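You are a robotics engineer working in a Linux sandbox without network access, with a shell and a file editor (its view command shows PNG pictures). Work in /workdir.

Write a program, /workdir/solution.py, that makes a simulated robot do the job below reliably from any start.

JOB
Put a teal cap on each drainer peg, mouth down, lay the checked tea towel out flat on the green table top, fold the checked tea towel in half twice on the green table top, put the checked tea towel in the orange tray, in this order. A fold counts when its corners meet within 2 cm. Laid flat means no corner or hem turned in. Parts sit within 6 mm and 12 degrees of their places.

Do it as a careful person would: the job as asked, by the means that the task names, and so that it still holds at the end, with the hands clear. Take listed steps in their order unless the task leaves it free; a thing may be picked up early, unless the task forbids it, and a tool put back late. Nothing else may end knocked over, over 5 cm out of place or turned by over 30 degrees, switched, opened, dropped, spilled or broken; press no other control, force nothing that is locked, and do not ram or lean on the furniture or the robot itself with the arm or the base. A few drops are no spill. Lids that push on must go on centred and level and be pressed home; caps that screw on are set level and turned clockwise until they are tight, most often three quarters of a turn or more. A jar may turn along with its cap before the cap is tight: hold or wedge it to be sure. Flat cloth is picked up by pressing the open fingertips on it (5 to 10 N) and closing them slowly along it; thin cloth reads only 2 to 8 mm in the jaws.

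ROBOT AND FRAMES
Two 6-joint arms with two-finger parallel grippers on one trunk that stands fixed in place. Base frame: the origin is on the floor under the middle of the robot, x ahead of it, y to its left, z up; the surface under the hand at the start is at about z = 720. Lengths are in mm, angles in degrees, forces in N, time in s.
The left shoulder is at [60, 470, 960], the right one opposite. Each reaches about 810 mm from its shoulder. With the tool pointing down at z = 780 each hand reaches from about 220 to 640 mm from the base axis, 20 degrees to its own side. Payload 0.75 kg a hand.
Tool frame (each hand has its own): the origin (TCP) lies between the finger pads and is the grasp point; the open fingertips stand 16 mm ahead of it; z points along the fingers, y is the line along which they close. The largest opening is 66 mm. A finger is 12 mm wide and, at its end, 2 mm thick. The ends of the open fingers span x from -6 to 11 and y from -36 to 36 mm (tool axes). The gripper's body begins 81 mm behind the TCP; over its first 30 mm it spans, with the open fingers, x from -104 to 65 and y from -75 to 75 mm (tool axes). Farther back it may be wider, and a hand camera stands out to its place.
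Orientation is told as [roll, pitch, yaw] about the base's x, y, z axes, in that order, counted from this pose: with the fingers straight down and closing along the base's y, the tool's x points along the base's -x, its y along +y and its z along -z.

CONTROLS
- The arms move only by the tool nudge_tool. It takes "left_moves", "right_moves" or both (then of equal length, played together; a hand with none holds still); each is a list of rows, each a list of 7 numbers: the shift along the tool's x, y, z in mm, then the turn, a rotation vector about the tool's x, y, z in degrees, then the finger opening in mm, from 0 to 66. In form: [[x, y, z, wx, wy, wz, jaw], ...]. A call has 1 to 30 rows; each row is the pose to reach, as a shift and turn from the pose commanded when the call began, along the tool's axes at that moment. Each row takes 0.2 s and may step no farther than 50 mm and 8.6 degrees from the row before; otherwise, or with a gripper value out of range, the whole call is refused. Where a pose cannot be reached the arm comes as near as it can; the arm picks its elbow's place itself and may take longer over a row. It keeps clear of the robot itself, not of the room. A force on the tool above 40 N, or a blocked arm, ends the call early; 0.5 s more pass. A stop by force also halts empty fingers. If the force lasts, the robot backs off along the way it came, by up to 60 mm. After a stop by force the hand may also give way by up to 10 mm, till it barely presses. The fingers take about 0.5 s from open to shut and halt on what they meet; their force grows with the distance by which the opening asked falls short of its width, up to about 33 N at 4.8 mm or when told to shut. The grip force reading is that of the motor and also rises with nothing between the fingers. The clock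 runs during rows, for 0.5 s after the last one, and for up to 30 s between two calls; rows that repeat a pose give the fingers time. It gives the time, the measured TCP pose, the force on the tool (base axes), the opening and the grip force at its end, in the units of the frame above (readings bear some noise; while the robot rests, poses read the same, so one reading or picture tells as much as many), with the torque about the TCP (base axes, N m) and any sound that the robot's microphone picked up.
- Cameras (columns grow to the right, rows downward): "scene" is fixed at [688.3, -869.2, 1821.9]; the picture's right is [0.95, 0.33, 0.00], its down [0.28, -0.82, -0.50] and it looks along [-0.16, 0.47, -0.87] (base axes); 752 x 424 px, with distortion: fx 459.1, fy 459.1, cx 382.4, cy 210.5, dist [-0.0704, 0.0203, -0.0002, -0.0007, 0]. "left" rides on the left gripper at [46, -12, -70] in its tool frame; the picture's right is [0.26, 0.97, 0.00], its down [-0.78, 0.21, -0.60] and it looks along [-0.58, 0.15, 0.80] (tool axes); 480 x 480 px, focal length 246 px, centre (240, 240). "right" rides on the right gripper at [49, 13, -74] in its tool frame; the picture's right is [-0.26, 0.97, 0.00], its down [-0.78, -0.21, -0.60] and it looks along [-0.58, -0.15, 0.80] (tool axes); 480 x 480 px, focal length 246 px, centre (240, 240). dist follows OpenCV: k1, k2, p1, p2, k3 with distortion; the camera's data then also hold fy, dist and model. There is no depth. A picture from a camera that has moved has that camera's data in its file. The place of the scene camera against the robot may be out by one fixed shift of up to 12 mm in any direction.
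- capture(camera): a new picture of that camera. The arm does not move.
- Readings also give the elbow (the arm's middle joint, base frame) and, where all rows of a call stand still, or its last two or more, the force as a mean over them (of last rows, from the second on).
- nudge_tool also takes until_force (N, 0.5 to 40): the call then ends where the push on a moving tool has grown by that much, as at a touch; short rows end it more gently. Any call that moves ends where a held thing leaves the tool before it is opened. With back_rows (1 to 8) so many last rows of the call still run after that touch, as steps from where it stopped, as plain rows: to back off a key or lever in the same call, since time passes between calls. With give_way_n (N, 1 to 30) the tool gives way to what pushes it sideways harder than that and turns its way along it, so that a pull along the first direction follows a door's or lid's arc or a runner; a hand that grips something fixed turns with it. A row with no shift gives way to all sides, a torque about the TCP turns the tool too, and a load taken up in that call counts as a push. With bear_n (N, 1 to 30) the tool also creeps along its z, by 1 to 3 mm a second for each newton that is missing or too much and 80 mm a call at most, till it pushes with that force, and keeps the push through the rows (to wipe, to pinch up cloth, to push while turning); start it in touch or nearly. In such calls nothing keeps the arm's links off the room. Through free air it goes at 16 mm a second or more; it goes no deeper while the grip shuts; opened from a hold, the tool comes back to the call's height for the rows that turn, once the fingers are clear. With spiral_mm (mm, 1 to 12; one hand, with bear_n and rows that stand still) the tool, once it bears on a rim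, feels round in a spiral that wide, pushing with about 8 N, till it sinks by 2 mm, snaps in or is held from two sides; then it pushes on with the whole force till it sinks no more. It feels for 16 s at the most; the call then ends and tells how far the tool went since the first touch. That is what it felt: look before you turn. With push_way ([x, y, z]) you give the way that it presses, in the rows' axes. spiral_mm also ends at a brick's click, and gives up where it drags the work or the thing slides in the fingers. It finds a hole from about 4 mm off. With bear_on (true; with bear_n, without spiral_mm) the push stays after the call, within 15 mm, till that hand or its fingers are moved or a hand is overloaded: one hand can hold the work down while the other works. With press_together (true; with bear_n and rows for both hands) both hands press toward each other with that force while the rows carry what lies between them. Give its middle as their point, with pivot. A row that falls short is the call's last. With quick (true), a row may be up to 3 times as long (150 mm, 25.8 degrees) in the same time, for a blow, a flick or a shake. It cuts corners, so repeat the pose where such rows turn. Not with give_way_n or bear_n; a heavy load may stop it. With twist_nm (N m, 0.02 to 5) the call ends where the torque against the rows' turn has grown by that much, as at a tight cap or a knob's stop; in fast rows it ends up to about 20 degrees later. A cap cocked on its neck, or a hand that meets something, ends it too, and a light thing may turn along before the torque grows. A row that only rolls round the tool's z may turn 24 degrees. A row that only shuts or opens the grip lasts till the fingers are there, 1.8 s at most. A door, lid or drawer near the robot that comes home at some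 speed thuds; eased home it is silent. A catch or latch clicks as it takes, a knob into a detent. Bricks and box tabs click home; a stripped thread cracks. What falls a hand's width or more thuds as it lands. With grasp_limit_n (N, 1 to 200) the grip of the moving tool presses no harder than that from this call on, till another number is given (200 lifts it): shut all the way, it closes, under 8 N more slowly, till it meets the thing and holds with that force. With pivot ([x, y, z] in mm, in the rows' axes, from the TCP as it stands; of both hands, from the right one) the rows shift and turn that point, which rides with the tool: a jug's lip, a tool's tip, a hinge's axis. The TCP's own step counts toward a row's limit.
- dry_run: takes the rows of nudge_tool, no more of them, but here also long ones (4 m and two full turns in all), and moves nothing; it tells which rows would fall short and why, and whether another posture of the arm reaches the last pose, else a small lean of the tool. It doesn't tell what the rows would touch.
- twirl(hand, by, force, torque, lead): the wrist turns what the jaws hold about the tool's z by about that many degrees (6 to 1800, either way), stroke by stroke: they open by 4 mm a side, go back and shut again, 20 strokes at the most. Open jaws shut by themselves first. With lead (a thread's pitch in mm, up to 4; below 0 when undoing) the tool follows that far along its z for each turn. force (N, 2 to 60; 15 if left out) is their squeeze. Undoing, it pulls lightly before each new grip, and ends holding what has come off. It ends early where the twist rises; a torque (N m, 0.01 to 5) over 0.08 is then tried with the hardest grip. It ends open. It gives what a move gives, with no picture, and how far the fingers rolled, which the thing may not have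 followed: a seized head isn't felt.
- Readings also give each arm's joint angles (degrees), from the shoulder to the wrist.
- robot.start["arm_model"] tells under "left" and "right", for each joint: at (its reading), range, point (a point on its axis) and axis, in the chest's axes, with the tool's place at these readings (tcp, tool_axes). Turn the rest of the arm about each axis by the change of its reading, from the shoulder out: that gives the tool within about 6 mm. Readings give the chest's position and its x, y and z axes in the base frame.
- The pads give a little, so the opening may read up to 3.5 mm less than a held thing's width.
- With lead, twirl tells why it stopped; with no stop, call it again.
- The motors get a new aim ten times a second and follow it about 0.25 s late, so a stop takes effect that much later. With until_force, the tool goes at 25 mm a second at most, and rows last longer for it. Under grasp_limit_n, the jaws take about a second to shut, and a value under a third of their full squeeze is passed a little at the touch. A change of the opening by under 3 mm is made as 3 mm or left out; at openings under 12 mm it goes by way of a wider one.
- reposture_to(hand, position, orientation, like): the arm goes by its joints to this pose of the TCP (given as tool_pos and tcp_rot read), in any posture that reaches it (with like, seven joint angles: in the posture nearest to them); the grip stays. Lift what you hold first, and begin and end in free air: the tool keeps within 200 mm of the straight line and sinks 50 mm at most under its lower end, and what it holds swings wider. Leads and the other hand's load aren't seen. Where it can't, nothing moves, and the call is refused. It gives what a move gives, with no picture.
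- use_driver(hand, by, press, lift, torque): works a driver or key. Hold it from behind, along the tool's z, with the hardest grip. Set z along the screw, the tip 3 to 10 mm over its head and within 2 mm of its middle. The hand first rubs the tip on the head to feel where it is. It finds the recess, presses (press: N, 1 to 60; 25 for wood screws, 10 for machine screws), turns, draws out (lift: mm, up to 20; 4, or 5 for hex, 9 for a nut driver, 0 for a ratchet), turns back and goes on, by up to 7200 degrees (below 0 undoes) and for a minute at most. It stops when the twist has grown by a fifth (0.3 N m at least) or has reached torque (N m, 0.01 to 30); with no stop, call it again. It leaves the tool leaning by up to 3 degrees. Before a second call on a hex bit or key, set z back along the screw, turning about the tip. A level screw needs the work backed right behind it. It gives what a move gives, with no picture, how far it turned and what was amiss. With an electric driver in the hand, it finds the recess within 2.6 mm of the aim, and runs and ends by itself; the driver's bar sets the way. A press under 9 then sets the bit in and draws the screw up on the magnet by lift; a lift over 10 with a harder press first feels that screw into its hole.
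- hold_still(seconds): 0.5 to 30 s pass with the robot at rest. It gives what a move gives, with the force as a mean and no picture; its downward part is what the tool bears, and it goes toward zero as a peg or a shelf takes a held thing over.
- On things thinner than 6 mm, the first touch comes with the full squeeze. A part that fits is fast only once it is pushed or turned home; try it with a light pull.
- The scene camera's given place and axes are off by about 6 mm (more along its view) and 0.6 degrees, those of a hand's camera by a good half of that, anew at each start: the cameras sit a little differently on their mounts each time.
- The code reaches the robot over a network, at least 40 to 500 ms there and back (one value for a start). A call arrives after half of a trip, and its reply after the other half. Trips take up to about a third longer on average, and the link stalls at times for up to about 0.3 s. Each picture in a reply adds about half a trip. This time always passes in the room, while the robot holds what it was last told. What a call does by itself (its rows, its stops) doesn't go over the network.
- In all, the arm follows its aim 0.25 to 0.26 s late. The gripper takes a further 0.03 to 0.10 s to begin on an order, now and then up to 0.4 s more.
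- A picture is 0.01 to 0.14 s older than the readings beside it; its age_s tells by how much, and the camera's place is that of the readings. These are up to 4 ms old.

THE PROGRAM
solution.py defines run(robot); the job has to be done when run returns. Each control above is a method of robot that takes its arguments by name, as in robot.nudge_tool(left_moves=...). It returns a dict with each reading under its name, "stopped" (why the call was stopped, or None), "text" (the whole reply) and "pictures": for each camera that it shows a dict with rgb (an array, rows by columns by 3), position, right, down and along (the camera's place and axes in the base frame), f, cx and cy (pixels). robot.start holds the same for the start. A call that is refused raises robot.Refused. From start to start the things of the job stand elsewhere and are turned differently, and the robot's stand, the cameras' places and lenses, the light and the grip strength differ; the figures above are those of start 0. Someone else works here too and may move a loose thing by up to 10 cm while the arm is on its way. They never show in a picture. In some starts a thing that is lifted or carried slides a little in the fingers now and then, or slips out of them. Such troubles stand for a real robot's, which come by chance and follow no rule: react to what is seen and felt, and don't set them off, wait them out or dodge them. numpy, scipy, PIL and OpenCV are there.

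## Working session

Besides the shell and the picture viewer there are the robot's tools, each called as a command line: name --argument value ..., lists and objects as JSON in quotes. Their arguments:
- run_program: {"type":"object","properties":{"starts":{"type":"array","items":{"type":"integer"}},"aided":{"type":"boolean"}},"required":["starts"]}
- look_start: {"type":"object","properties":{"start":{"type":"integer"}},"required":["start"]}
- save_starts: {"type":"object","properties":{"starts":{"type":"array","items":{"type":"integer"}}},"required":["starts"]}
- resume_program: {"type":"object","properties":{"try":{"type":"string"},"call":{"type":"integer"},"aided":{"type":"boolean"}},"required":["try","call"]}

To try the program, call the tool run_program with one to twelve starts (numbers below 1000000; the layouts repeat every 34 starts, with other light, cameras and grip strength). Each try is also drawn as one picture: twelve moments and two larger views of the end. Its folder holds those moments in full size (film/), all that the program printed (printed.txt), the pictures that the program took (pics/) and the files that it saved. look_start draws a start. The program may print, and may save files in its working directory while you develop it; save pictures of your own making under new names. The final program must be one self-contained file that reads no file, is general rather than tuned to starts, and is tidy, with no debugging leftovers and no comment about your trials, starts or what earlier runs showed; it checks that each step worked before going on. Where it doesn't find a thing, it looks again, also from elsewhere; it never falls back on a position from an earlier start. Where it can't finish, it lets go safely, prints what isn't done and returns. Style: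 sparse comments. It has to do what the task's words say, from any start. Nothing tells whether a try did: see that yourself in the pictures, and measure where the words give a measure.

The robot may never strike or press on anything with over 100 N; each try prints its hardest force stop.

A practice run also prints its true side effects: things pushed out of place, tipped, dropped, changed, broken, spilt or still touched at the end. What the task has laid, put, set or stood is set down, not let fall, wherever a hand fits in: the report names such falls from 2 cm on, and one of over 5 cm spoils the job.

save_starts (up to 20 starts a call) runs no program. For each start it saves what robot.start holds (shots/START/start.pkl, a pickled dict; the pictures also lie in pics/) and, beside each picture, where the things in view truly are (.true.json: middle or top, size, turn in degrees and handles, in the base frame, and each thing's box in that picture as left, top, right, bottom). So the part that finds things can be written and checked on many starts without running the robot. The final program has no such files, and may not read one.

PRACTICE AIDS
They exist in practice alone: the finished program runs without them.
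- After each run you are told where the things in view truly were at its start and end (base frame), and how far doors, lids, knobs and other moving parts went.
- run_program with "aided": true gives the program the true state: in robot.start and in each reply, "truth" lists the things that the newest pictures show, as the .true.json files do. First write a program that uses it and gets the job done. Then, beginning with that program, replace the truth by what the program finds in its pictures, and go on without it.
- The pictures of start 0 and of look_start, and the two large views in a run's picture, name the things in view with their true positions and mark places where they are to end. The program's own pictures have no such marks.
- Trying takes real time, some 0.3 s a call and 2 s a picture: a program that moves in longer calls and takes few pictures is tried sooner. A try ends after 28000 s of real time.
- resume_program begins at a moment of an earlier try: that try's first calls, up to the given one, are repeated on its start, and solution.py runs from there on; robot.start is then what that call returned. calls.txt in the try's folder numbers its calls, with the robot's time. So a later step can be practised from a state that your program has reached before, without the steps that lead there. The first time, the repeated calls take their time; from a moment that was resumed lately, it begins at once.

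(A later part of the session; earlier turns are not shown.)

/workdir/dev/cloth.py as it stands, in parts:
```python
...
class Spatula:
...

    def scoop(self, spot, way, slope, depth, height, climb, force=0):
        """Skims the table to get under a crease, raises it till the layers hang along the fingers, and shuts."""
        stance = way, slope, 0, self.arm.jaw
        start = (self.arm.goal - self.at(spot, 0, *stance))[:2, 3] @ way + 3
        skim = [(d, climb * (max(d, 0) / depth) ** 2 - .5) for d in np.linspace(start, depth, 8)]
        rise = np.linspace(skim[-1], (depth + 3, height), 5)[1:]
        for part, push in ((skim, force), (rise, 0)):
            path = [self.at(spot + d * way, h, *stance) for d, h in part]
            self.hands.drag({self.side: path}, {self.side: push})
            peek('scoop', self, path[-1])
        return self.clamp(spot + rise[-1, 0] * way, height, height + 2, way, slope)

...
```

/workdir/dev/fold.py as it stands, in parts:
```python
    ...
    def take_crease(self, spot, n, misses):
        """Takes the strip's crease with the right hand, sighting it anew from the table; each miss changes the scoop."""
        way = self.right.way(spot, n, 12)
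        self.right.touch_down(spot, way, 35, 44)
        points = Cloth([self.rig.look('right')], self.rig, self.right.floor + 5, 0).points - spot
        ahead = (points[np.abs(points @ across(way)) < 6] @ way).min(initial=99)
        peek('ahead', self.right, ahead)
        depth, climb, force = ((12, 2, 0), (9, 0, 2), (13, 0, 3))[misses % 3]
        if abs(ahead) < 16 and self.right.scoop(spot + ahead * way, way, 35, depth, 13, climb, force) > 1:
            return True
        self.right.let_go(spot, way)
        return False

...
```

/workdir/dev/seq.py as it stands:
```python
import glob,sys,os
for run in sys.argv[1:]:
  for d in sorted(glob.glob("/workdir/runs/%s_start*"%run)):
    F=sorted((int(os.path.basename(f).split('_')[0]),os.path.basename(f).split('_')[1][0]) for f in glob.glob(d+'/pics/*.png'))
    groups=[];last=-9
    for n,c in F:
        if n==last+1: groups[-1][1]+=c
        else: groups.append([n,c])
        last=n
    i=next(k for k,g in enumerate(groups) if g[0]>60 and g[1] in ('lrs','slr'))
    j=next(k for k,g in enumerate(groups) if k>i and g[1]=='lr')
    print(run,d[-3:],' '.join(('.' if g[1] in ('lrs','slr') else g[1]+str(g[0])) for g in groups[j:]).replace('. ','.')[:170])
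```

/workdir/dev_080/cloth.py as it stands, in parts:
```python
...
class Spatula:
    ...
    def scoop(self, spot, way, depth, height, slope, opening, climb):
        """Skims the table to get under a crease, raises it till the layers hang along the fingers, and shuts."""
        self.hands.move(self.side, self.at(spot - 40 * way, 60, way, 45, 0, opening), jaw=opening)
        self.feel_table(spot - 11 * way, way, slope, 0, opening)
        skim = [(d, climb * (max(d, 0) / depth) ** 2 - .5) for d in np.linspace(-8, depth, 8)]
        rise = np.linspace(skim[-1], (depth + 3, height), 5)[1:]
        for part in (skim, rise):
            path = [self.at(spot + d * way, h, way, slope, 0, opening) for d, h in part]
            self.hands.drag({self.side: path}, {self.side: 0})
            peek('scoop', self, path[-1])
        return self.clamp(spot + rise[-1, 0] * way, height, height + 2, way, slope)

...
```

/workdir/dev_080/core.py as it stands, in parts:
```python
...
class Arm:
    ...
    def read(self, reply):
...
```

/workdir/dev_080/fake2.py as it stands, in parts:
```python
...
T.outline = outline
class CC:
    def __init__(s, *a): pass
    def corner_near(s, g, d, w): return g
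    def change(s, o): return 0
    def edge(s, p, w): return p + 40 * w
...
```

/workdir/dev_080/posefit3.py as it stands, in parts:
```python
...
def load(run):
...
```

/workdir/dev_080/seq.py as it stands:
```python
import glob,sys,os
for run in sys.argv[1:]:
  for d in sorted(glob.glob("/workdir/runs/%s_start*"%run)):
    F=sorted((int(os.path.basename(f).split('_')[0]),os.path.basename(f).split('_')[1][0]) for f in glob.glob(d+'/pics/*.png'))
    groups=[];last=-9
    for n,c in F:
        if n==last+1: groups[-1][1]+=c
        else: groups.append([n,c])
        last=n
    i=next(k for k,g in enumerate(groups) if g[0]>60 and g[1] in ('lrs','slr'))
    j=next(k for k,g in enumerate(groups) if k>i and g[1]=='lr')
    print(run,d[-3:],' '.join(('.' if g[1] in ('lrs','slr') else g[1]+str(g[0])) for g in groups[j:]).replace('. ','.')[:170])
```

```bash
cd /workdir; python3 - <<'EOF'
s = open('dev/cloth.py').read()
s = s.replace("height, climb, force=0):", "height, climb):").replace("for part, push in ((skim, force), (rise, 0)):", "for part in (skim, rise):").replace("{self.side: push})", "{self.side: 0})")
open('dev/cloth.py', 'w').write(s)
s = open('dev/fold.py').read()
s = s.replace("depth, climb, force = ((12, 2, 0), (9, 0, 2), (13, 0, 3))[misses % 3]", "depth, climb = ((12, 2), (9, 0), (13, 0))[misses % 3]").replace("13, climb, force) > 1", "13, climb) > 1")
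open('dev/fold.py', 'w').write(s)
EOF
for r in runs/068_start268 runs/073_start277; do echo $r; grep -v "scoop floor\|inspect\|^ *f " $r/log.txt | grep -A22 "^FOUND" | cut -c1-130 | head -24; done; grep -h "lifted" runs/068*/log.txt runs/073*/log.txt runs/063*/log.txt| cut -c1-90; python3 dev/seq.py 080 | head -20
```

```text
runs/068_start268
FOUND None theta -19 corner [1, 0] bend [6, -147] [[0, 0, 1], [13, 2, 3]]
  crease [[0, 0, 1], [13, 2, 3]] 2.4
  raised [[0, -2, 1], [12, 1, 3]] 65.8
  lead [[0, 0, 1], [-1, 1, 0], [-4, -4, -2]] [[21, 3, 30], [23, -4, 32]]
  clamped [[20, 5, 27], [24, 0, 31]] 2.6
  lifted [[16, 2, 62], [21, -3, 65]] flap 15.5 [16, 3, -28] 234
  down [[-453, -6, 35], [-449, -10, 36], [-13, 0, 1]] tip [-438, -27] swing 180
  open [[-454, 0, 32], [-452, -2, 35], [-13, 0, 1]]
  laid [[-468, 5, 1], [-461, 6, 5], [-13, 0, 1]]
FOUND None theta -20 corner [0, 1] bend [-2, -152] [[0, 0, 1], [7, 1, 5]]
  crease [[-1, 0, 1], [6, 1, 4]] 2.0
  raised [[-3, -1, 2], [6, -1, 3]] 66.0
  lead [[1, -1, 2], [-1, -1, 0], [-5, -1, -3]] [[23, 2, 34], [20, -3, 35]]
  clamped [[22, 2, 32], [20, -2, 34]] 2.4
  lifted [[20, -2, 68], [17, -6, 69]] flap 16.4 [13, 1, -32] 288
  down [[-443, -2, 37], [-446, -8, 40], [-12, 0, 1]] tip [-430, -27] swing 180
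  open [[-442, 2, 36], [-446, 0, 38], [-12, 0, 1]]
  laid [[-465, 10, 1], [-461, 8, 5], [-12, 0, 1]]
FOUND None theta -21 corner [0, -1] bend [-4, -155] [[0, 0, 1], [4, -2, 5]]
  crease [[-1, 0, 1], [4, -2, 4]] 2.0
  raised [[-3, -1, 2], [3, -4, 4]] 66.0
  lead [[1, -1, 1], [0, 0, 0], [-5, -3, -2]] [[25, -3, 39], [22, -9, 41]]
  clamped [[20, 1, 32], [18, -4, 34]] 2.4
  lifted [[17, -2, 67], [15, -7, 69]] flap 15.6 [13, 2, -32] 347
runs/073_start277
FOUND None theta -19 corner [-1, 2] bend [8, -154] [[0, 0, 1], [13, 1, 3]]
  crease [[0, 0, 1], [13, 1, 3]] 2.0
  raised [[-1, 0, 1], [13, 0, 4]] 65.9
  lead [[3, -2, 5], [-1, 1, 1], [-4, -4, -2]] [[51, -4, 42], [53, -9, 44]]
  clamped [[24, 4, 30], [27, 0, 35]] 2.9
  lifted [[23, 0, 65], [25, -3, 69]] flap 16.4 [14, 2, -27] 232
  down [[-450, -6, 36], [-448, -10, 39], [-12, 1, 1]] tip [-436, -27] swing 180
  open [[-453, 0, 31], [-451, -3, 34], [-12, 1, 1]]
  laid [[-467, 5, 1], [-460, 6, 5], [-12, 1, 1]]
FOUND None theta -20 corner [-2, 2] bend [0, -157] [[0, 0, 1], [7, 1, 5]]
  crease [[-1, 0, 1], [7, 1, 5]] 2.0
  raised [[-2, -1, 1], [7, -1, 4]] 66.0
  lead [[0, 0, 0], [0, 2, 0], [-6, -3, -3]] [[29, -2, 44], [30, -7, 44]]
  clamped [[20, 5, 29], [20, 0, 33]] 2.3
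  lifted [[15, 3, 61], [17, -2, 65]] flap 15.3 [15, 4, -29] 290
  down [[-447, 2, 36], [-446, -4, 39], [-12, 1, 1]] tip [-432, -21] swing 180
  open [[-446, 7, 34], [-447, 5, 38], [-12, 1, 1]]
  laid [[-466, 11, 1], [-460, 12, 3], [-12, 1, 1]]
FOUND None theta -21 corner [-1, 1] bend [-2, -157] [[0, 0, 1], [6, 1, 3]]
  crease [[0, 0, 1], [5, 1, 3]] 2.0
  raised [[-2, -1, 1], [5, -1, 3]] 65.7
  lead [[2, -2, 3], [-1, 0, 1], [-4, -1, -3]] [[7, 3, 20], [9, -2, 22]]
  clamped [[8, 2, 27], [15, -2, 32]] 2.3
  lifted [[7, -2, 62], [14, -4, 66]] flap 26.5 [28, 2, -26] 348
  lifted [[4, -2, 57], [18, -7, 64]] flap 28.5 [26, 5, -22] 235
  lifted [[0, -3, 55], [11, -6, 64]] flap 31.6 [29, 5, -20] 254
  lifted [[10, -3, 59], [24, -6, 67]] flap 26.5 [32, 4, -17] 258
  lifted [[8, -2, 60], [20, -6, 66]] flap 25.3 [27, 4, -24] 245
  lifted [[4, -3, 59], [17, -8, 67]] flap 30.3 [29, 7, -26] 251
  lifted [[3, -2, 54], [16, -9, 63]] flap 27.2 [24, 8, -21] 256
  lifted [[10, -2, 59], [23, -6, 69]] flap 24.0 [22, 9, -27] 235
  lifted [[3, -3, 57], [15, -9, 66]] flap 29.7 [28, 7, -23] 249
  lifted [[16, 2, 62], [21, -3, 65]] flap 15.5 [16, 3, -28] 234
  lifted [[20, -2, 68], [17, -6, 69]] flap 16.4 [13, 1, -32] 288
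  lifted [[17, -2, 67], [15, -7, 69]] flap 15.6 [13, 2, -32] 347
  lifted [[6, -5, 63], [11, -10, 67]] flap 22.5 [27, 3, -27] 404
  lifted [[1, -7, 60], [11, -11, 65]] flap 29.3 [32, 4, -22] 245
  lifted [[5, -1, 59], [16, -6, 65]] flap 26.3 [24, 5, -25] 244
  lifted [[6, 0, 52], [17, -4, 65]] flap 29.3 [23, 10, -21] 234
  lifted [[2, -3, 58], [15, -7, 65]] flap 30.5 [34, 4, -20] 233
  lifted [[8, -2, 54], [21, -8, 64]] flap 27.6 [27, 7, -19] 245
  lifted [[4, -3, 56], [18, -7, 66]] flap 28.0 [28, 8, -22] 257
  lifted [[8, -2, 59], [20, -8, 64]] flap 23.7 [22, 5, -24] 236
  lifted [[3, -4, 59], [16, -8, 66]] flap 28.4 [32, 4, -22] 251
  lifted [[23, 0, 65], [25, -3, 69]] flap 16.4 [14, 2, -27] 232
  lifted [[15, 3, 61], [17, -2, 65]] flap 15.3 [15, 4, -29] 290
  lifted [[7, -2, 62], [14, -4, 66]] flap 26.5 [28, 2, -26] 348
  lifted [[9, 1, 57], [19, -3, 62]] flap 22.1 [22, 4, -23] 228
  lifted [[7, -3, 53], [19, -7, 66]] flap 28.7 [26, 11, -19] 262
  lifted [[3, -6, 58], [16, -10, 66]] flap 30.3 [25, 6, -22] 251
  lifted [[1, -5, 55], [14, -10, 61]] flap 33.1 [30, 5, -18] 236
  lifted [[4, -7, 60], [16, -7, 65]] flap 21.9 [28, 0, -22] 247
  lifted [[5, -4, 59], [17, -6, 66]] flap 28.9 [29, 4, -21] 234
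  lifted [[5, -6, 57], [17, -9, 66]] flap 30.6 [30, 4, -21] 139
  lifted [[7, -1, 54], [20, -5, 66]] flap 26.9 [27, 10, -23] 125
  lifted [[12, -3, 57], [24, -8, 66]] flap 26.3 [28, 7, -22] 156
  lifted [[4, -1, 57], [15, -4, 68]] flap 28.1 [29, 8, -21] 140
  lifted [[8, -2, 57], [24, -5, 64]] flap 25.1 [24, 6, -22] 135
  lifted [[5, -7, 56], [17, -11, 66]] flap 29.0 [27, 6, -18] 136
  lifted [[8, -1, 54], [20, -3, 66]] flap 28.9 [25, 8, -19] 140
  lifted [[5, -5, 61], [16, -7, 67]] flap 28.3 [30, 1, -22] 130
  lifted [[9, -3, 60], [20, -10, 65]] flap 27.3 [28, 4, -22] 133
  lifted [[8, 1, 58], [21, -4, 65]] flap 26.6 [25, 7, -26] 124
  lifted [[7, -5, 60], [21, -9, 65]] flap 26.4 [26, 2, -22] 128
  lifted [[4, -5, 58], [19, -8, 66]] flap 28.0 [27, 5, -23] 126
080 312 lr219 l248 lr251 l254 l256 .rs274 ...r295 .r313 s321 rs328 r332 r334
080 313 lr264 l293 l296 r298 l300 l302 .rs319 ...r340 .r359 s369 rs376 r380 r382
080 314 lr232 l261 lr265 l268 l270 .rs286 ...r307 s318 rs325 r329 r331
080 315 lr240 l266 lr270 l273 l275 .rs291 ...r312 .r329 s339 rs346 r350
080 316 lr227 l255 lr258 l261 l263 .rs280 ..rs294 ..rs308 ...r329 s339 rs346 r350 r352
080 317 lr230 l260 ...lr284 ...lr310 l339 lr342 l345 l347 .rs368 ...r389 s399 rs406 r410 r412
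080 318 lr242 l272 lr276 l279 l281 .rs302 ...r323 s332 rs339 r343
080 319 lr243 l271 lr275 l278 l280 .rs296 ...r317 s325 rs332 r336 r338
080 320 lr230 l257 lr261 l264 l266 .rs288 ...r310 s319 rs326 r330 r332
080 321 lr233 .lr251 .lr271 .lr291 l319 .lr333 ..lr383 ..lr417 .lr435 .lr454 .lr471 .lr489
080 322 lr246 l273 lr277 l280 l282 .rs298 ...r319 s329 rs336 r340
080 323 lr229 l257 .lr273 l300 lr303 l307 l309 .rs330 ...r351 s359 rs366 r370 r372
```

```bash
cd /workdir; export OMP_NUM_THREADS=1; sed -i 's/^class CC:/class CC:\n    points = property(lambda s: H["right"].tip()[None, :2, 3] + np.arange(-3, 30)[:, None] * G["heading"](72))/' dev/fake2.py; ./b.sh x11.py; python3 dev/fake2.py 040_start1 8 2>&1 | tail -8; ./final.sh; cp solution.py dev/final_090.py; diff dev/final_080.py solution.py
```

```text
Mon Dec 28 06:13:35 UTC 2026
fast joint right [ 53.  26. 113.  77.  17.  -7.] [ 54.  28. 115. 109.  16. -35.]
t 104.49999999999997
t 160.09999999999997
left [ 10.  -9.  50.   1.  23. -66.] [ 54.  63. 133. 158.  90. 159.]
right [ -15.   13.   47.  -10.   16. -107.] [ 58.  66. 118. 156.  92. 143.]
1606 ../solution.py
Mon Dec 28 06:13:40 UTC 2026
1118,1119c1118,1119
<     def scoop(self, spot, way, depth, height, slope, opening, climb):
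<         """Skims the table to get under a crease, raises it till the layers hang along the fingers, and shuts."""
---
>     def touch_down(self, spot, way, slope, opening):
>         """Sets the lower fingertip on the table just before the spot."""
1122c1122,1127
<         skim = [(d, climb * (max(d, 0) / depth) ** 2 - .5) for d in np.linspace(-8, depth, 8)]
---
> 
>     def scoop(self, spot, way, slope, depth, height, climb):
>         """Skims the table to get under a crease, raises it till the layers hang along the fingers, and shuts."""
>         stance = way, slope, 0, self.arm.jaw
>         start = (self.arm.goal - self.at(spot, 0, *stance))[:2, 3] @ way + 3
>         skim = [(d, climb * (max(d, 0) / depth) ** 2 - .5) for d in np.linspace(start, depth, 8)]
1125c1130
<             path = [self.at(spot + d * way, h, way, slope, 0, opening) for d, h in part]
---
>             path = [self.at(spot + d * way, h, *stance) for d, h in part]
1411a1417,1428
>     def take_crease(self, spot, n, misses):
>         """Takes the strip's crease with the right hand, sighting it anew from the table; each miss changes the scoop."""
>         way = self.right.way(spot, n, 12)
>         self.right.touch_down(spot, way, 35, 44)
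>         points = Cloth([self.rig.look('right')], self.rig, self.right.floor + 5, 0).points - spot
>         ahead = (points[np.abs(points @ across(way)) < 6] @ way).min(initial=99)
>         depth, climb = ((12, 2), (9, 0), (13, 0))[misses % 3]
>         if abs(ahead) < 16 and self.right.scoop(spot + ahead * way, way, 35, depth, 13, climb) > 1:
>             return True
>         self.right.let_go(spot, way)
>         return False
> 
1426,1429c1443
<             crease = tube.edge(bend + (30 + 5 * misses) * u + 40 * n, -n)
<             way = self.right.way(crease, n, 12)
<             if self.right.scoop(crease, way, 12 + 2 * misses, 13, 35, 44, 0 if misses else 2) <= 1:
<                 self.right.let_go(crease, way)
---
>             if not self.take_crease(tube.edge(bend + (30 + 4 * (misses % 2)) * u + 40 * n, -n), n, misses):
1508c1522,1523
<             if self.right.scoop(crease, v, 20, 19, 28, 66, climb) > 2:
---
>             self.right.touch_down(crease, v, 28, 66)
>             if self.right.scoop(crease, v, 28, 20, 19, climb) > 2:
python3.13: No module named pyflakes
```

```bash
cd /workdir; export OMP_NUM_THREADS=1; python3 - <<'EOF'
import pickle, glob, numpy as np, cv2
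G = {}; exec(open('solution.py').read(), G)
tiles = []
for d in sorted(glob.glob('runs/073_start*') + glob.glob('runs/068_start*')):
    f = open(d + '/rec.pkl', 'rb'); w = 0; seen = 0
    while True:
        try: n, kw, q = pickle.load(f)
        except EOFError: break
        if n == 'nudge_tool': w = q['right_width']; rot = q['right_tcp_rot']
        if n == 'capture' and kw['camera'] == 'right' and abs(w - 44) < 1.5 and abs(rot[0]) > 35:
            v = G['View']('right', q['pictures']['right'])
            im = np.clip(v.rgb * (100 / v.felt_bright), 0, 255).astype(np.uint8)
            m = G['morph'](v.pale, cv2.MORPH_OPEN, 1).astype(np.uint8)
            im = cv2.resize(im[140:280, 140:280], None, fx=1.6, fy=1.6); m = cv2.resize(m[140:280, 140:280], None, fx=1.6, fy=1.6, interpolation=0)
            im[cv2.morphologyEx(m, cv2.MORPH_GRADIENT, np.ones((2, 2))) > 0] = 255, 0, 0
            tiles.append(im); break
tiles += [tiles[0] * 0] * (-len(tiles) % 6)
cv2.imwrite('v/a.png', np.vstack([np.hstack(tiles[i:i + 6]) for i in range(0, len(tiles), 6)])[..., ::-1])
EOF
```

```text
(no output)
```

View /workdir/v/a.png

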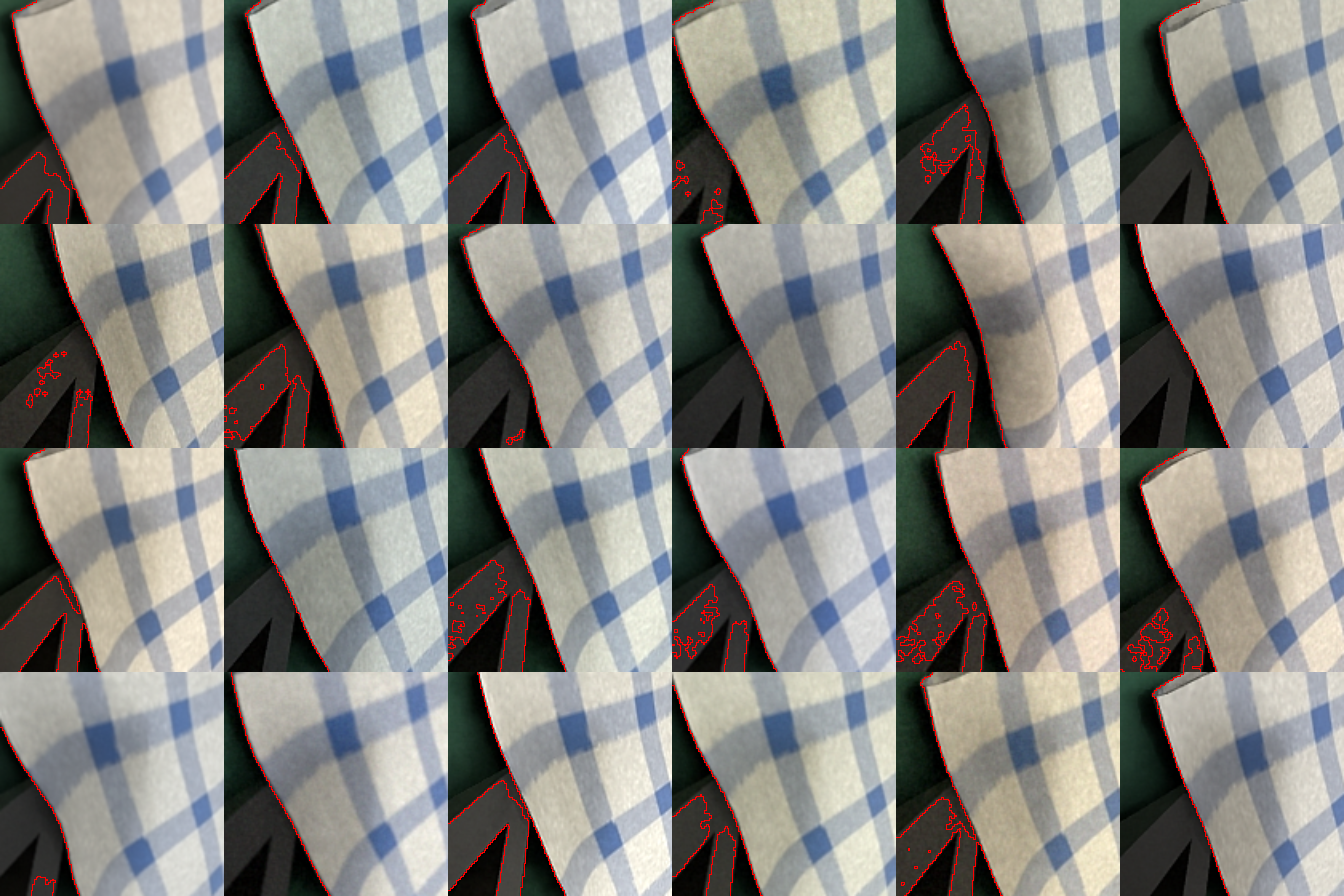

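run_program --starts '[324,325,326,327,328,329,330,331,332,333,334,335]'

```text
start 324: the program ran to its end; ended at 685 s after 385 calls; force stops 0; side effects: none; picture: runs/090_start324/film.png
truly, at the start (base frame, mm): teal bottle cap middle [335.0, -518.0, 734.0], turned -90.0 degrees; teal bottle cap middle [325.0, -459.0, 734.0], turned -40.0 degrees; teal bottle cap middle [335.0, -400.0, 734.0], turned 10.0 degrees; teal bottle cap middle [325.0, -341.0, 734.0], turned 60.0 degrees; teal bottle cap middle [335.0, -282.0, 734.0], turned 110.0 degrees; checked tea towel middle [450.0, 125.0, 720.0], its own corners [[223.0, -17.0, 681.0], [660.0, -51.0, 722.0], [694.0, 263.0, 721.0], [234.0, 296.0, 717.0]], 100% lying open; green table top top [548.0, -200.0, 720.0], turned -90.0 degrees; orange tray top [613.0, -400.0, 724.0], turned 0.0 degrees; draining board middle [378.0, -400.0, 724.0], turned 0.0 degrees; cap drainer middle [420.0, -400.0, 746.0], turned 0.0 degrees
truly, at the end (base frame, mm): teal bottle cap middle [422.0, -500.0, 759.0], turned -90.0 degrees; teal bottle cap middle [421.0, -450.0, 759.0], turned -40.0 degrees; teal bottle cap middle [422.0, -399.0, 759.0], turned 11.0 degrees; teal bottle cap middle [420.0, -350.0, 759.0], turned 61.0 degrees; teal bottle cap middle [417.0, -300.0, 759.0], turned 107.0 degrees; checked tea towel middle [607.0, -420.0, 728.0], its own corners [[531.0, -308.0, 725.0], [526.0, -313.0, 726.0], [522.0, -308.0, 727.0], [530.0, -325.0, 725.0]], 27% lying open; green table top top [548.0, -200.0, 720.0], turned -90.0 degrees; orange tray top [613.0, -401.0, 724.0], turned 0.0 degrees; draining board middle [378.0, -400.0, 724.0], turned 0.0 degrees; cap drainer middle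 [420.0, -400.0, 746.0], turned 0.0 degrees; orange tray middle [613.0, -401.0, 735.0], turned 0.0 degrees; folded yellow t-shirt middle [471.0, -688.0, 751.0], turned -89.0 degrees; folded yellow t-shirt middle [469.0, -685.0, 730.0], turned -91.0 degrees; door lever middle [189.0, 722.0, 1021.0], turned to -0.0 degrees (shut 0.0, open 40.0)
truly, parts that move: door lever turns from 0 (shut) to 40 (open) degrees: -0 at the start, -0 to -0 on the way, -0 at the end
The job is done.

start 325: the program ran to its end; ended at 539 s after 306 calls; force stops 0; side effects: none; picture: runs/090_start325/film.png
truly, at the start (base frame, mm): teal bottle cap middle [335.0, -518.0, 734.0], turned -90.0 degrees; teal bottle cap middle [325.0, -459.0, 734.0], turned -40.0 degrees; teal bottle cap middle [335.0, -400.0, 734.0], turned 10.0 degrees; teal bottle cap middle [325.0, -341.0, 734.0], turned 60.0 degrees; teal bottle cap middle [335.0, -282.0, 734.0], turned 110.0 degrees; checked tea towel middle [497.0, 201.0, 721.0], its own corners [[252.0, 48.0, 721.0], [714.0, 34.0, 722.0], [735.0, 350.0, 721.0], [273.0, 364.0, 721.0]], 100% lying open; green table top top [548.0, -200.0, 720.0], turned -90.0 degrees; orange tray top [613.0, -400.0, 724.0], turned 0.0 degrees; draining board middle [378.0, -400.0, 724.0], turned 0.0 degrees; cap drainer middle [420.0, -400.0, 746.0], turned 0.0 degrees
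truly, at the end (base frame, mm): teal bottle cap middle [420.0, -500.0, 759.0], turned -90.0 degrees; teal bottle cap middle [422.0, -450.0, 759.0], turned -40.0 degrees; teal bottle cap middle [421.0, -400.0, 759.0], turned 10.0 degrees; teal bottle cap middle [421.0, -350.0, 759.0], turned 60.0 degrees; teal bottle cap middle [421.0, -301.0, 759.0], turned 110.0 degrees; checked tea towel middle [611.0, -409.0, 728.0], its own corners [[536.0, -293.0, 726.0], [535.0, -303.0, 728.0], [530.0, -302.0, 729.0], [536.0, -305.0, 725.0]], 26% lying open; green table top top [548.0, -200.0, 720.0], turned -90.0 degrees; orange tray top [613.0, -400.0, 724.0], turned 0.0 degrees; draining board middle [378.0, -400.0, 724.0], turned 0.0 degrees; cap drainer middle [420.0, -400.0, 746.0], turned 0.0 degrees; orange tray middle [613.0, -400.0, 735.0], turned 0.0 degrees; folded yellow t-shirt middle [471.0, -688.0, 751.0], turned -89.0 degrees; door lever middle [189.0, 722.0, 1021.0], turned to -0.0 degrees (shut 0.0, open 40.0); folded yellow t-shirt middle [469.0, -685.0, 730.0], turned -91.0 degrees
truly, parts that move: door lever turns from 0 (shut) to 40 (open) degrees: -0 at the start, -0 to -0 on the way, -0 at the end
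The job is done.

start 326: the program ran to its end; ended at 542 s after 325 calls; force stops 0; side effects: none; picture: runs/090_start326/film.png
truly, at the start (base frame, mm): teal bottle cap middle [285.0, -468.0, 734.0], turned -90.0 degrees; teal bottle cap middle [275.0, -409.0, 734.0], turned -40.0 degrees; teal bottle cap middle [285.0, -350.0, 734.0], turned 10.0 degrees; teal bottle cap middle [275.0, -291.0, 734.0], turned 60.0 degrees; teal bottle cap middle [285.0, -232.0, 734.0], turned 110.0 degrees; checked tea towel middle [430.0, 263.0, 721.0], its own corners [[213.0, 72.0, 721.0], [671.0, 134.0, 722.0], [641.0, 449.0, 721.0], [183.0, 387.0, 718.0]], 100% lying open; green table top top [498.0, -150.0, 720.0], turned -90.0 degrees; orange tray top [563.0, -350.0, 724.0], turned 0.0 degrees; cap drainer middle [370.0, -350.0, 746.0], turned 0.0 degrees; draining board middle [328.0, -350.0, 724.0], turned 0.0 degrees; folded yellow t-shirt middle [421.0, -638.0, 751.0], turned -89.0 degrees; folded yellow t-shirt middle [419.0, -635.0, 730.0], turned -91.0 degrees; orange tray middle [563.0, -350.0, 735.0], turned 0.0 degrees
truly, at the end (base frame, mm): teal bottle cap middle [370.0, -450.0, 759.0], turned -90.0 degrees; teal bottle cap middle [374.0, -400.0, 759.0], turned -40.0 degrees; teal bottle cap middle [369.0, -349.0, 759.0], turned 10.0 degrees; teal bottle cap middle [370.0, -299.0, 759.0], turned 60.0 degrees; teal bottle cap middle [370.0, -250.0, 759.0], turned 110.0 degrees; checked tea towel middle [564.0, -373.0, 728.0], its own corners [[494.0, -253.0, 726.0], [494.0, -265.0, 728.0], [488.0, -264.0, 730.0], [493.0, -263.0, 725.0]], 27% lying open; green table top top [498.0, -150.0, 720.0], turned -90.0 degrees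; orange tray top [563.0, -350.0, 724.0], turned 0.0 degrees; cap drainer middle [371.0, -350.0, 746.0], turned 0.0 degrees; draining board middle [328.0, -350.0, 724.0], turned 0.0 degrees; folded yellow t-shirt middle [421.0, -638.0, 751.0], turned -89.0 degrees; folded yellow t-shirt middle [419.0, -635.0, 730.0], turned -91.0 degrees; orange tray middle [563.0, -350.0, 735.0], turned 0.0 degrees
The job is done.

start 327: the program ran to its end; ended at 475 s after 307 calls; force stops 0; side effects: none; picture: runs/090_start327/film.png
truly, at the start (base frame, mm): teal bottle cap middle [285.0, -468.0, 734.0], turned -90.0 degrees; teal bottle cap middle [275.0, -409.0, 734.0], turned -40.0 degrees; teal bottle cap middle [285.0, -350.0, 734.0], turned 10.0 degrees; teal bottle cap middle [275.0, -291.0, 734.0], turned 60.0 degrees; teal bottle cap middle [285.0, -232.0, 734.0], turned 110.0 degrees; checked tea towel middle [434.0, 226.0, 721.0], its own corners [[205.0, 49.0, 721.0], [667.0, 82.0, 722.0], [656.0, 398.0, 721.0], [195.0, 364.0, 721.0]], 100% lying open; green table top top [498.0, -150.0, 720.0], turned -90.0 degrees; orange tray top [563.0, -350.0, 724.0], turned 0.0 degrees; cap drainer middle [370.0, -350.0, 746.0], turned 0.0 degrees; draining board middle [328.0, -350.0, 724.0], turned 0.0 degrees; orange tray middle [563.0, -350.0, 735.0], turned 0.0 degrees; folded yellow t-shirt middle [421.0, -638.0, 751.0], turned -89.0 degrees; folded yellow t-shirt middle [419.0, -635.0, 730.0], turned -91.0 degrees
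truly, at the end (base frame, mm): teal bottle cap middle [370.0, -450.0, 759.0], turned -89.0 degrees; teal bottle cap middle [371.0, -399.0, 759.0], turned -40.0 degrees; teal bottle cap middle [369.0, -350.0, 759.0], turned 10.0 degrees; teal bottle cap middle [371.0, -302.0, 759.0], turned 60.0 degrees; teal bottle cap middle [370.0, -250.0, 759.0], turned 108.0 degrees; checked tea towel middle [559.0, -373.0, 728.0], its own corners [[480.0, -261.0, 725.0], [478.0, -267.0, 726.0], [469.0, -269.0, 727.0], [480.0, -278.0, 725.0]], 27% lying open; green table top top [498.0, -150.0, 720.0], turned -90.0 degrees; orange tray top [563.0, -350.0, 724.0], turned 0.0 degrees; cap drainer middle [370.0, -350.0, 746.0], turned 0.0 degrees; draining board middle [328.0, -350.0, 724.0], turned 0.0 degrees; folded yellow t-shirt middle [421.0, -638.0, 751.0], turned -89.0 degrees; folded yellow t-shirt middle [419.0, -635.0, 730.0], turned -91.0 degrees; orange tray middle [563.0, -350.0, 735.0], turned 0.0 degrees
The job is done.

start 328: the program ran to its end; ended at 513 s after 293 calls; force stops 0; side effects: none; picture: runs/090_start328/film.png
truly, at the start (base frame, mm): teal bottle cap middle [335.0, -518.0, 734.0], turned -90.0 degrees; teal bottle cap middle [325.0, -459.0, 734.0], turned -40.0 degrees; teal bottle cap middle [335.0, -400.0, 734.0], turned 10.0 degrees; teal bottle cap middle [325.0, -341.0, 734.0], turned 60.0 degrees; teal bottle cap middle [335.0, -282.0, 734.0], turned 110.0 degrees; checked tea towel middle [455.0, 212.0, 720.0], its own corners [[240.0, 19.0, 721.0], [698.0, 85.0, 722.0], [664.0, 400.0, 721.0], [225.0, 333.0, 688.0]], 100% lying open; green table top top [548.0, -200.0, 720.0], turned -90.0 degrees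; orange tray top [613.0, -400.0, 724.0], turned 0.0 degrees; cap drainer middle [420.0, -400.0, 746.0], turned 0.0 degrees; draining board middle [378.0, -400.0, 724.0], turned 0.0 degrees; orange tray middle [613.0, -400.0, 735.0], turned 0.0 degrees; folded yellow t-shirt middle [471.0, -688.0, 751.0], turned -89.0 degrees; folded yellow t-shirt middle [469.0, -685.0, 730.0], turned -91.0 degrees
truly, at the end (base frame, mm): teal bottle cap middle [421.0, -498.0, 759.0], turned -90.0 degrees; teal bottle cap middle [424.0, -449.0, 759.0], turned -41.0 degrees; teal bottle cap middle [422.0, -399.0, 759.0], turned 9.0 degrees; teal bottle cap middle [422.0, -349.0, 759.0], turned 59.0 degrees; teal bottle cap middle [423.0, -298.0, 759.0], turned 110.0 degrees; checked tea towel middle [617.0, -417.0, 728.0], its own corners [[537.0, -304.0, 725.0], [537.0, -314.0, 728.0], [534.0, -307.0, 729.0], [537.0, -321.0, 725.0]], 26% lying open; green table top top [548.0, -200.0, 720.0], turned -90.0 degrees; orange tray top [613.0, -400.0, 724.0], turned 0.0 degrees; draining board middle [378.0, -400.0, 724.0], turned 0.0 degrees; cap drainer middle [422.0, -399.0, 746.0], turned 0.0 degrees; orange tray middle [613.0, -400.0, 735.0], turned 0.0 degrees; folded yellow t-shirt middle [471.0, -688.0, 751.0], turned -89.0 degrees; folded yellow t-shirt middle [469.0, -685.0, 730.0], turned -91.0 degrees
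The job is done.

start 329: the program ran to its end; ended at 475 s after 309 calls; force stops 0; side effects: none; picture: runs/090_start329/film.png
truly, at the start (base frame, mm): teal bottle cap middle [285.0, -468.0, 734.0], turned -90.0 degrees; teal bottle cap middle [275.0, -409.0, 734.0], turned -40.0 degrees; teal bottle cap middle [285.0, -350.0, 734.0], turned 10.0 degrees; teal bottle cap middle [275.0, -291.0, 734.0], turned 60.0 degrees; teal bottle cap middle [285.0, -232.0, 734.0], turned 110.0 degrees; checked tea towel middle [405.0, 234.0, 720.0], its own corners [[173.0, 145.0, 662.0], [575.0, 20.0, 722.0], [672.0, 321.0, 721.0], [226.0, 445.0, 721.0]], 100% lying open; green table top top [498.0, -150.0, 720.0], turned -90.0 degrees; orange tray top [563.0, -350.0, 724.0], turned 0.0 degrees; cap drainer middle [370.0, -350.0, 746.0], turned 0.0 degrees; draining board middle [328.0, -350.0, 724.0], turned 0.0 degrees; orange tray middle [563.0, -350.0, 735.0], turned 0.0 degrees; folded yellow t-shirt middle [421.0, -638.0, 751.0], turned -89.0 degrees; folded yellow t-shirt middle [419.0, -635.0, 730.0], turned -91.0 degrees
truly, at the end (base frame, mm): teal bottle cap middle [368.0, -450.0, 759.0], turned -89.0 degrees; teal bottle cap middle [371.0, -400.0, 759.0], turned -43.0 degrees; teal bottle cap middle [370.0, -349.0, 759.0], turned 10.0 degrees; teal bottle cap middle [370.0, -299.0, 759.0], turned 61.0 degrees; teal bottle cap middle [371.0, -249.0, 759.0], turned 111.0 degrees; checked tea towel middle [563.0, -358.0, 728.0], its own corners [[482.0, -244.0, 726.0], [482.0, -255.0, 728.0], [477.0, -254.0, 730.0], [482.0, -257.0, 725.0]], 27% lying open; green table top top [498.0, -150.0, 720.0], turned -90.0 degrees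; orange tray top [563.0, -350.0, 724.0], turned 0.0 degrees; cap drainer middle [370.0, -350.0, 746.0], turned 0.0 degrees; draining board middle [328.0, -350.0, 724.0], turned 0.0 degrees; folded yellow t-shirt middle [421.0, -638.0, 751.0], turned -89.0 degrees; folded yellow t-shirt middle [419.0, -635.0, 730.0], turned -91.0 degrees; orange tray middle [563.0, -350.0, 735.0], turned 0.0 degrees
The job is done.

start 330: the program ran to its end; ended at 465 s after 303 calls; force stops 0; side effects: none; picture: runs/090_start330/film.png
truly, at the start (base frame, mm): teal bottle cap middle [335.0, -518.0, 734.0], turned -90.0 degrees; teal bottle cap middle [325.0, -459.0, 734.0], turned -40.0 degrees; teal bottle cap middle [335.0, -400.0, 734.0], turned 10.0 degrees; teal bottle cap middle [325.0, -341.0, 734.0], turned 60.0 degrees; teal bottle cap middle [335.0, -282.0, 734.0], turned 110.0 degrees; checked tea towel middle [437.0, 209.0, 719.0], its own corners [[229.0, 123.0, 641.0], [603.0, -8.0, 722.0], [704.0, 292.0, 721.0], [259.0, 422.0, 717.0]], 99% lying open; green table top top [548.0, -200.0, 720.0], turned -90.0 degrees; orange tray top [613.0, -400.0, 724.0], turned 0.0 degrees; draining board middle [378.0, -400.0, 724.0], turned 0.0 degrees; cap drainer middle [420.0, -400.0, 746.0], turned 0.0 degrees; folded yellow t-shirt middle [471.0, -688.0, 751.0], turned -89.0 degrees; orange tray middle [613.0, -400.0, 735.0], turned 0.0 degrees; folded yellow t-shirt middle [469.0, -685.0, 730.0], turned -91.0 degrees
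truly, at the end (base frame, mm): teal bottle cap middle [419.0, -500.0, 759.0], turned -90.0 degrees; teal bottle cap middle [417.0, -450.0, 759.0], turned -41.0 degrees; teal bottle cap middle [420.0, -399.0, 759.0], turned 10.0 degrees; teal bottle cap middle [420.0, -350.0, 759.0], turned 60.0 degrees; teal bottle cap middle [422.0, -297.0, 759.0], turned 110.0 degrees; checked tea towel middle [616.0, -402.0, 728.0], its own corners [[528.0, -292.0, 725.0], [536.0, -301.0, 728.0], [529.0, -299.0, 729.0], [529.0, -305.0, 725.0]], 26% lying open; green table top top [548.0, -200.0, 720.0], turned -90.0 degrees; orange tray top [613.0, -400.0, 724.0], turned 0.0 degrees; draining board middle [378.0, -400.0, 724.0], turned 0.0 degrees; cap drainer middle [420.0, -400.0, 746.0], turned 0.0 degrees; orange tray middle [613.0, -400.0, 735.0], turned 0.0 degrees; folded yellow t-shirt middle [471.0, -688.0, 751.0], turned -89.0 degrees; folded yellow t-shirt middle [469.0, -685.0, 730.0], turned -91.0 degrees
The job is done.

start 331: the program ran to its end; ended at 493 s after 310 calls; force stops 0; side effects: none; picture: runs/090_start331/film.png
truly, at the start (base frame, mm): teal bottle cap middle [285.0, -468.0, 734.0], turned -90.0 degrees; teal bottle cap middle [275.0, -409.0, 734.0], turned -40.0 degrees; teal bottle cap middle [285.0, -350.0, 734.0], turned 10.0 degrees; teal bottle cap middle [275.0, -291.0, 734.0], turned 60.0 degrees; teal bottle cap middle [285.0, -232.0, 734.0], turned 110.0 degrees; checked tea towel middle [390.0, 204.0, 719.0], its own corners [[178.0, 77.0, 660.0], [587.0, 15.0, 722.0], [642.0, 327.0, 721.0], [184.0, 388.0, 715.0]], 100% lying open; green table top top [498.0, -150.0, 720.0], turned -90.0 degrees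; orange tray top [563.0, -350.0, 724.0], turned 0.0 degrees; cap drainer middle [370.0, -350.0, 746.0], turned 0.0 degrees; draining board middle [328.0, -350.0, 724.0], turned 0.0 degrees; folded yellow t-shirt middle [421.0, -638.0, 751.0], turned -89.0 degrees; folded yellow t-shirt middle [419.0, -635.0, 730.0], turned -91.0 degrees; orange tray middle [563.0, -350.0, 735.0], turned 0.0 degrees
truly, at the end (base frame, mm): teal bottle cap middle [371.0, -449.0, 759.0], turned -91.0 degrees; teal bottle cap middle [369.0, -400.0, 759.0], turned -40.0 degrees; teal bottle cap middle [370.0, -350.0, 759.0], turned 9.0 degrees; teal bottle cap middle [370.0, -300.0, 759.0], turned 60.0 degrees; teal bottle cap middle [368.0, -249.0, 759.0], turned 110.0 degrees; checked tea towel middle [557.0, -375.0, 729.0], its own corners [[476.0, -266.0, 725.0], [474.0, -272.0, 727.0], [467.0, -273.0, 728.0], [477.0, -280.0, 725.0]], 26% lying open; green table top top [498.0, -150.0, 720.0], turned -90.0 degrees; orange tray top [563.0, -350.0, 724.0], turned 0.0 degrees; cap drainer middle [370.0, -350.0, 746.0], turned 0.0 degrees; draining board middle [328.0, -350.0, 724.0], turned 0.0 degrees; folded yellow t-shirt middle [421.0, -638.0, 751.0], turned -89.0 degrees; folded yellow t-shirt middle [419.0, -635.0, 730.0], turned -91.0 degrees; orange tray middle [563.0, -350.0, 735.0], turned 0.0 degrees
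The job is done.

start 332: the program ran to its end; ended at 488 s after 335 calls; force stops 0; side effects: none; picture: runs/090_start332/film.png
truly, at the start (base frame, mm): teal bottle cap middle [285.0, -468.0, 734.0], turned -90.0 degrees; teal bottle cap middle [275.0, -409.0, 734.0], turned -40.0 degrees; teal bottle cap middle [285.0, -350.0, 734.0], turned 10.0 degrees; teal bottle cap middle [275.0, -291.0, 734.0], turned 60.0 degrees; teal bottle cap middle [285.0, -232.0, 734.0], turned 110.0 degrees; checked tea towel middle [398.0, 240.0, 719.0], its own corners [[175.0, 172.0, 649.0], [551.0, 13.0, 722.0], [671.0, 306.0, 721.0], [236.0, 464.0, 720.0]], 100% lying open; green table top top [498.0, -150.0, 720.0], turned -90.0 degrees; orange tray top [563.0, -350.0, 724.0], turned 0.0 degrees; cap drainer middle [370.0, -350.0, 746.0], turned 0.0 degrees; draining board middle [328.0, -350.0, 724.0], turned 0.0 degrees; folded yellow t-shirt middle [421.0, -638.0, 751.0], turned -89.0 degrees; folded yellow t-shirt middle [419.0, -635.0, 730.0], turned -91.0 degrees; orange tray middle [563.0, -350.0, 735.0], turned 0.0 degrees
truly, at the end (base frame, mm): teal bottle cap middle [369.0, -450.0, 759.0], turned -90.0 degrees; teal bottle cap middle [368.0, -401.0, 759.0], turned -41.0 degrees; teal bottle cap middle [369.0, -350.0, 759.0], turned 11.0 degrees; teal bottle cap middle [369.0, -300.0, 759.0], turned 60.0 degrees; teal bottle cap middle [373.0, -248.0, 759.0], turned 110.0 degrees; checked tea towel middle [564.0, -350.0, 728.0], its own corners [[489.0, -232.0, 726.0], [489.0, -244.0, 728.0], [483.0, -246.0, 729.0], [488.0, -246.0, 725.0]], 27% lying open; orange tray top [563.0, -350.0, 724.0], turned 0.0 degrees; cap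 drainer middle [370.0, -350.0, 746.0], turned 0.0 degrees; draining board middle [328.0, -350.0, 724.0], turned 0.0 degrees; folded yellow t-shirt middle [421.0, -638.0, 751.0], turned -89.0 degrees; folded yellow t-shirt middle [419.0, -635.0, 730.0], turned -91.0 degrees; orange tray middle [563.0, -350.0, 735.0], turned 0.0 degrees
The job is done.

start 333: the program ran to its end; ended at 495 s after 312 calls; force stops 0; side effects: none; picture: runs/090_start333/film.png
truly, at the start (base frame, mm): teal bottle cap middle [285.0, -468.0, 734.0], turned -90.0 degrees; teal bottle cap middle [275.0, -409.0, 734.0], turned -40.0 degrees; teal bottle cap middle [285.0, -350.0, 734.0], turned 10.0 degrees; teal bottle cap middle [275.0, -291.0, 734.0], turned 60.0 degrees; teal bottle cap middle [285.0, -232.0, 734.0], turned 110.0 degrees; checked tea towel middle [391.0, 251.0, 719.0], its own corners [[180.0, 104.0, 671.0], [603.0, 79.0, 722.0], [632.0, 394.0, 721.0], [177.0, 418.0, 703.0]], 100% lying open; green table top top [498.0, -150.0, 720.0], turned -90.0 degrees; orange tray top [563.0, -350.0, 724.0], turned 0.0 degrees; cap drainer middle [370.0, -350.0, 746.0], turned 0.0 degrees; draining board middle [328.0, -350.0, 724.0], turned 0.0 degrees; folded yellow t-shirt middle [421.0, -638.0, 751.0], turned -89.0 degrees; folded yellow t-shirt middle [419.0, -635.0, 730.0], turned -91.0 degrees; orange tray middle [563.0, -350.0, 735.0], turned 0.0 degrees
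truly, at the end (base frame, mm): teal bottle cap middle [369.0, -449.0, 759.0], turned -91.0 degrees; teal bottle cap middle [370.0, -399.0, 759.0], turned -40.0 degrees; teal bottle cap middle [370.0, -349.0, 759.0], turned 10.0 degrees; teal bottle cap middle [370.0, -299.0, 759.0], turned 60.0 degrees; teal bottle cap middle [369.0, -252.0, 759.0], turned 111.0 degrees; checked tea towel middle [562.0, -351.0, 728.0], its own corners [[483.0, -234.0, 725.0], [485.0, -246.0, 728.0], [481.0, -246.0, 729.0], [482.0, -250.0, 725.0]], 27% lying open; green table top top [498.0, -150.0, 720.0], turned -90.0 degrees; orange tray top [563.0, -350.0, 724.0], turned 0.0 degrees; cap drainer middle [370.0, -350.0, 746.0], turned 0.0 degrees; draining board middle [328.0, -350.0, 724.0], turned 0.0 degrees; folded yellow t-shirt middle [421.0, -638.0, 751.0], turned -89.0 degrees; folded yellow t-shirt middle [419.0, -635.0, 730.0], turned -91.0 degrees; orange tray middle [563.0, -350.0, 735.0], turned 0.0 degrees
The job is done.

start 334: the program ran to its end; ended at 520 s after 300 calls; force stops 0; side effects: none; picture: runs/090_start334/film.png
truly, at the start (base frame, mm): teal bottle cap middle [335.0, -518.0, 734.0], turned -90.0 degrees; teal bottle cap middle [325.0, -459.0, 734.0], turned -40.0 degrees; teal bottle cap middle [335.0, -400.0, 734.0], turned 10.0 degrees; teal bottle cap middle [325.0, -341.0, 734.0], turned 60.0 degrees; teal bottle cap middle [335.0, -282.0, 734.0], turned 110.0 degrees; checked tea towel middle [485.0, 167.0, 721.0], its own corners [[268.0, -24.0, 721.0], [727.0, 38.0, 722.0], [696.0, 353.0, 721.0], [237.0, 291.0, 720.0]], 100% lying open; green table top top [548.0, -200.0, 720.0], turned -90.0 degrees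; orange tray top [613.0, -400.0, 724.0], turned 0.0 degrees; cap drainer middle [420.0, -400.0, 746.0], turned 0.0 degrees; draining board middle [378.0, -400.0, 724.0], turned 0.0 degrees; folded yellow t-shirt middle [471.0, -688.0, 751.0], turned -89.0 degrees; orange tray middle [613.0, -400.0, 735.0], turned 0.0 degrees; folded yellow t-shirt middle [469.0, -685.0, 730.0], turned -91.0 degrees
truly, at the end (base frame, mm): teal bottle cap middle [420.0, -500.0, 759.0], turned -90.0 degrees; teal bottle cap middle [418.0, -449.0, 759.0], turned -41.0 degrees; teal bottle cap middle [421.0, -398.0, 759.0], turned 10.0 degrees; teal bottle cap middle [421.0, -350.0, 759.0], turned 60.0 degrees; teal bottle cap middle [420.0, -297.0, 759.0], turned 109.0 degrees; checked tea towel middle [612.0, -408.0, 728.0], its own corners [[533.0, -293.0, 726.0], [535.0, -304.0, 728.0], [532.0, -301.0, 730.0], [533.0, -305.0, 725.0]], 26% lying open; green table top top [548.0, -200.0, 720.0], turned -90.0 degrees; orange tray top [613.0, -400.0, 724.0], turned 0.0 degrees; draining board middle [378.0, -400.0, 724.0], turned 0.0 degrees; cap drainer middle [420.0, -400.0, 746.0], turned 0.0 degrees; orange tray middle [613.0, -400.0, 735.0], turned 0.0 degrees; folded yellow t-shirt middle [471.0, -688.0, 751.0], turned -89.0 degrees; folded yellow t-shirt middle [469.0, -685.0, 730.0], turned -91.0 degrees
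The job is done.

start 335: the program ran to its end; ended at 900 s after 472 calls; force stops 0; side effects: none; picture: runs/090_start335/film.png
truly, at the start (base frame, mm): teal bottle cap middle [335.0, -518.0, 734.0], turned -90.0 degrees; teal bottle cap middle [325.0, -459.0, 734.0], turned -40.0 degrees; teal bottle cap middle [335.0, -400.0, 734.0], turned 10.0 degrees; teal bottle cap middle [325.0, -341.0, 734.0], turned 60.0 degrees; teal bottle cap middle [335.0, -282.0, 734.0], turned 110.0 degrees; checked tea towel middle [456.0, 208.0, 720.0], its own corners [[224.0, 43.0, 705.0], [681.0, 52.0, 722.0], [687.0, 368.0, 721.0], [227.0, 359.0, 712.0]], 100% lying open; green table top top [548.0, -200.0, 720.0], turned -90.0 degrees; orange tray top [613.0, -400.0, 724.0], turned 0.0 degrees; cap drainer middle [420.0, -400.0, 746.0], turned 0.0 degrees; draining board middle [378.0, -400.0, 724.0], turned 0.0 degrees; folded yellow t-shirt middle [471.0, -688.0, 751.0], turned -89.0 degrees; folded yellow t-shirt middle [469.0, -685.0, 730.0], turned -91.0 degrees; orange tray middle [613.0, -400.0, 735.0], turned 0.0 degrees
truly, at the end (base frame, mm): teal bottle cap middle [420.0, -500.0, 759.0], turned -90.0 degrees; teal bottle cap middle [422.0, -450.0, 759.0], turned -39.0 degrees; teal bottle cap middle [422.0, -400.0, 759.0], turned 13.0 degrees; teal bottle cap middle [418.0, -349.0, 759.0], turned 60.0 degrees; teal bottle cap middle [421.0, -298.0, 759.0], turned 109.0 degrees; checked tea towel middle [618.0, -408.0, 728.0], its own corners [[554.0, -287.0, 726.0], [549.0, -296.0, 727.0], [544.0, -295.0, 729.0], [552.0, -299.0, 725.0]], 26% lying open; green table top top [548.0, -200.0, 720.0], turned -90.0 degrees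; orange tray top [613.0, -401.0, 724.0], turned 0.0 degrees; draining board middle [378.0, -400.0, 724.0], turned 0.0 degrees; cap drainer middle [420.0, -400.0, 746.0], turned 0.0 degrees; orange tray middle [613.0, -401.0, 735.0], turned 0.0 degrees; folded yellow t-shirt middle [471.0, -688.0, 751.0], turned -89.0 degrees; folded yellow t-shirt middle [469.0, -685.0, 730.0], turned -91.0 degrees
The job is done.
```

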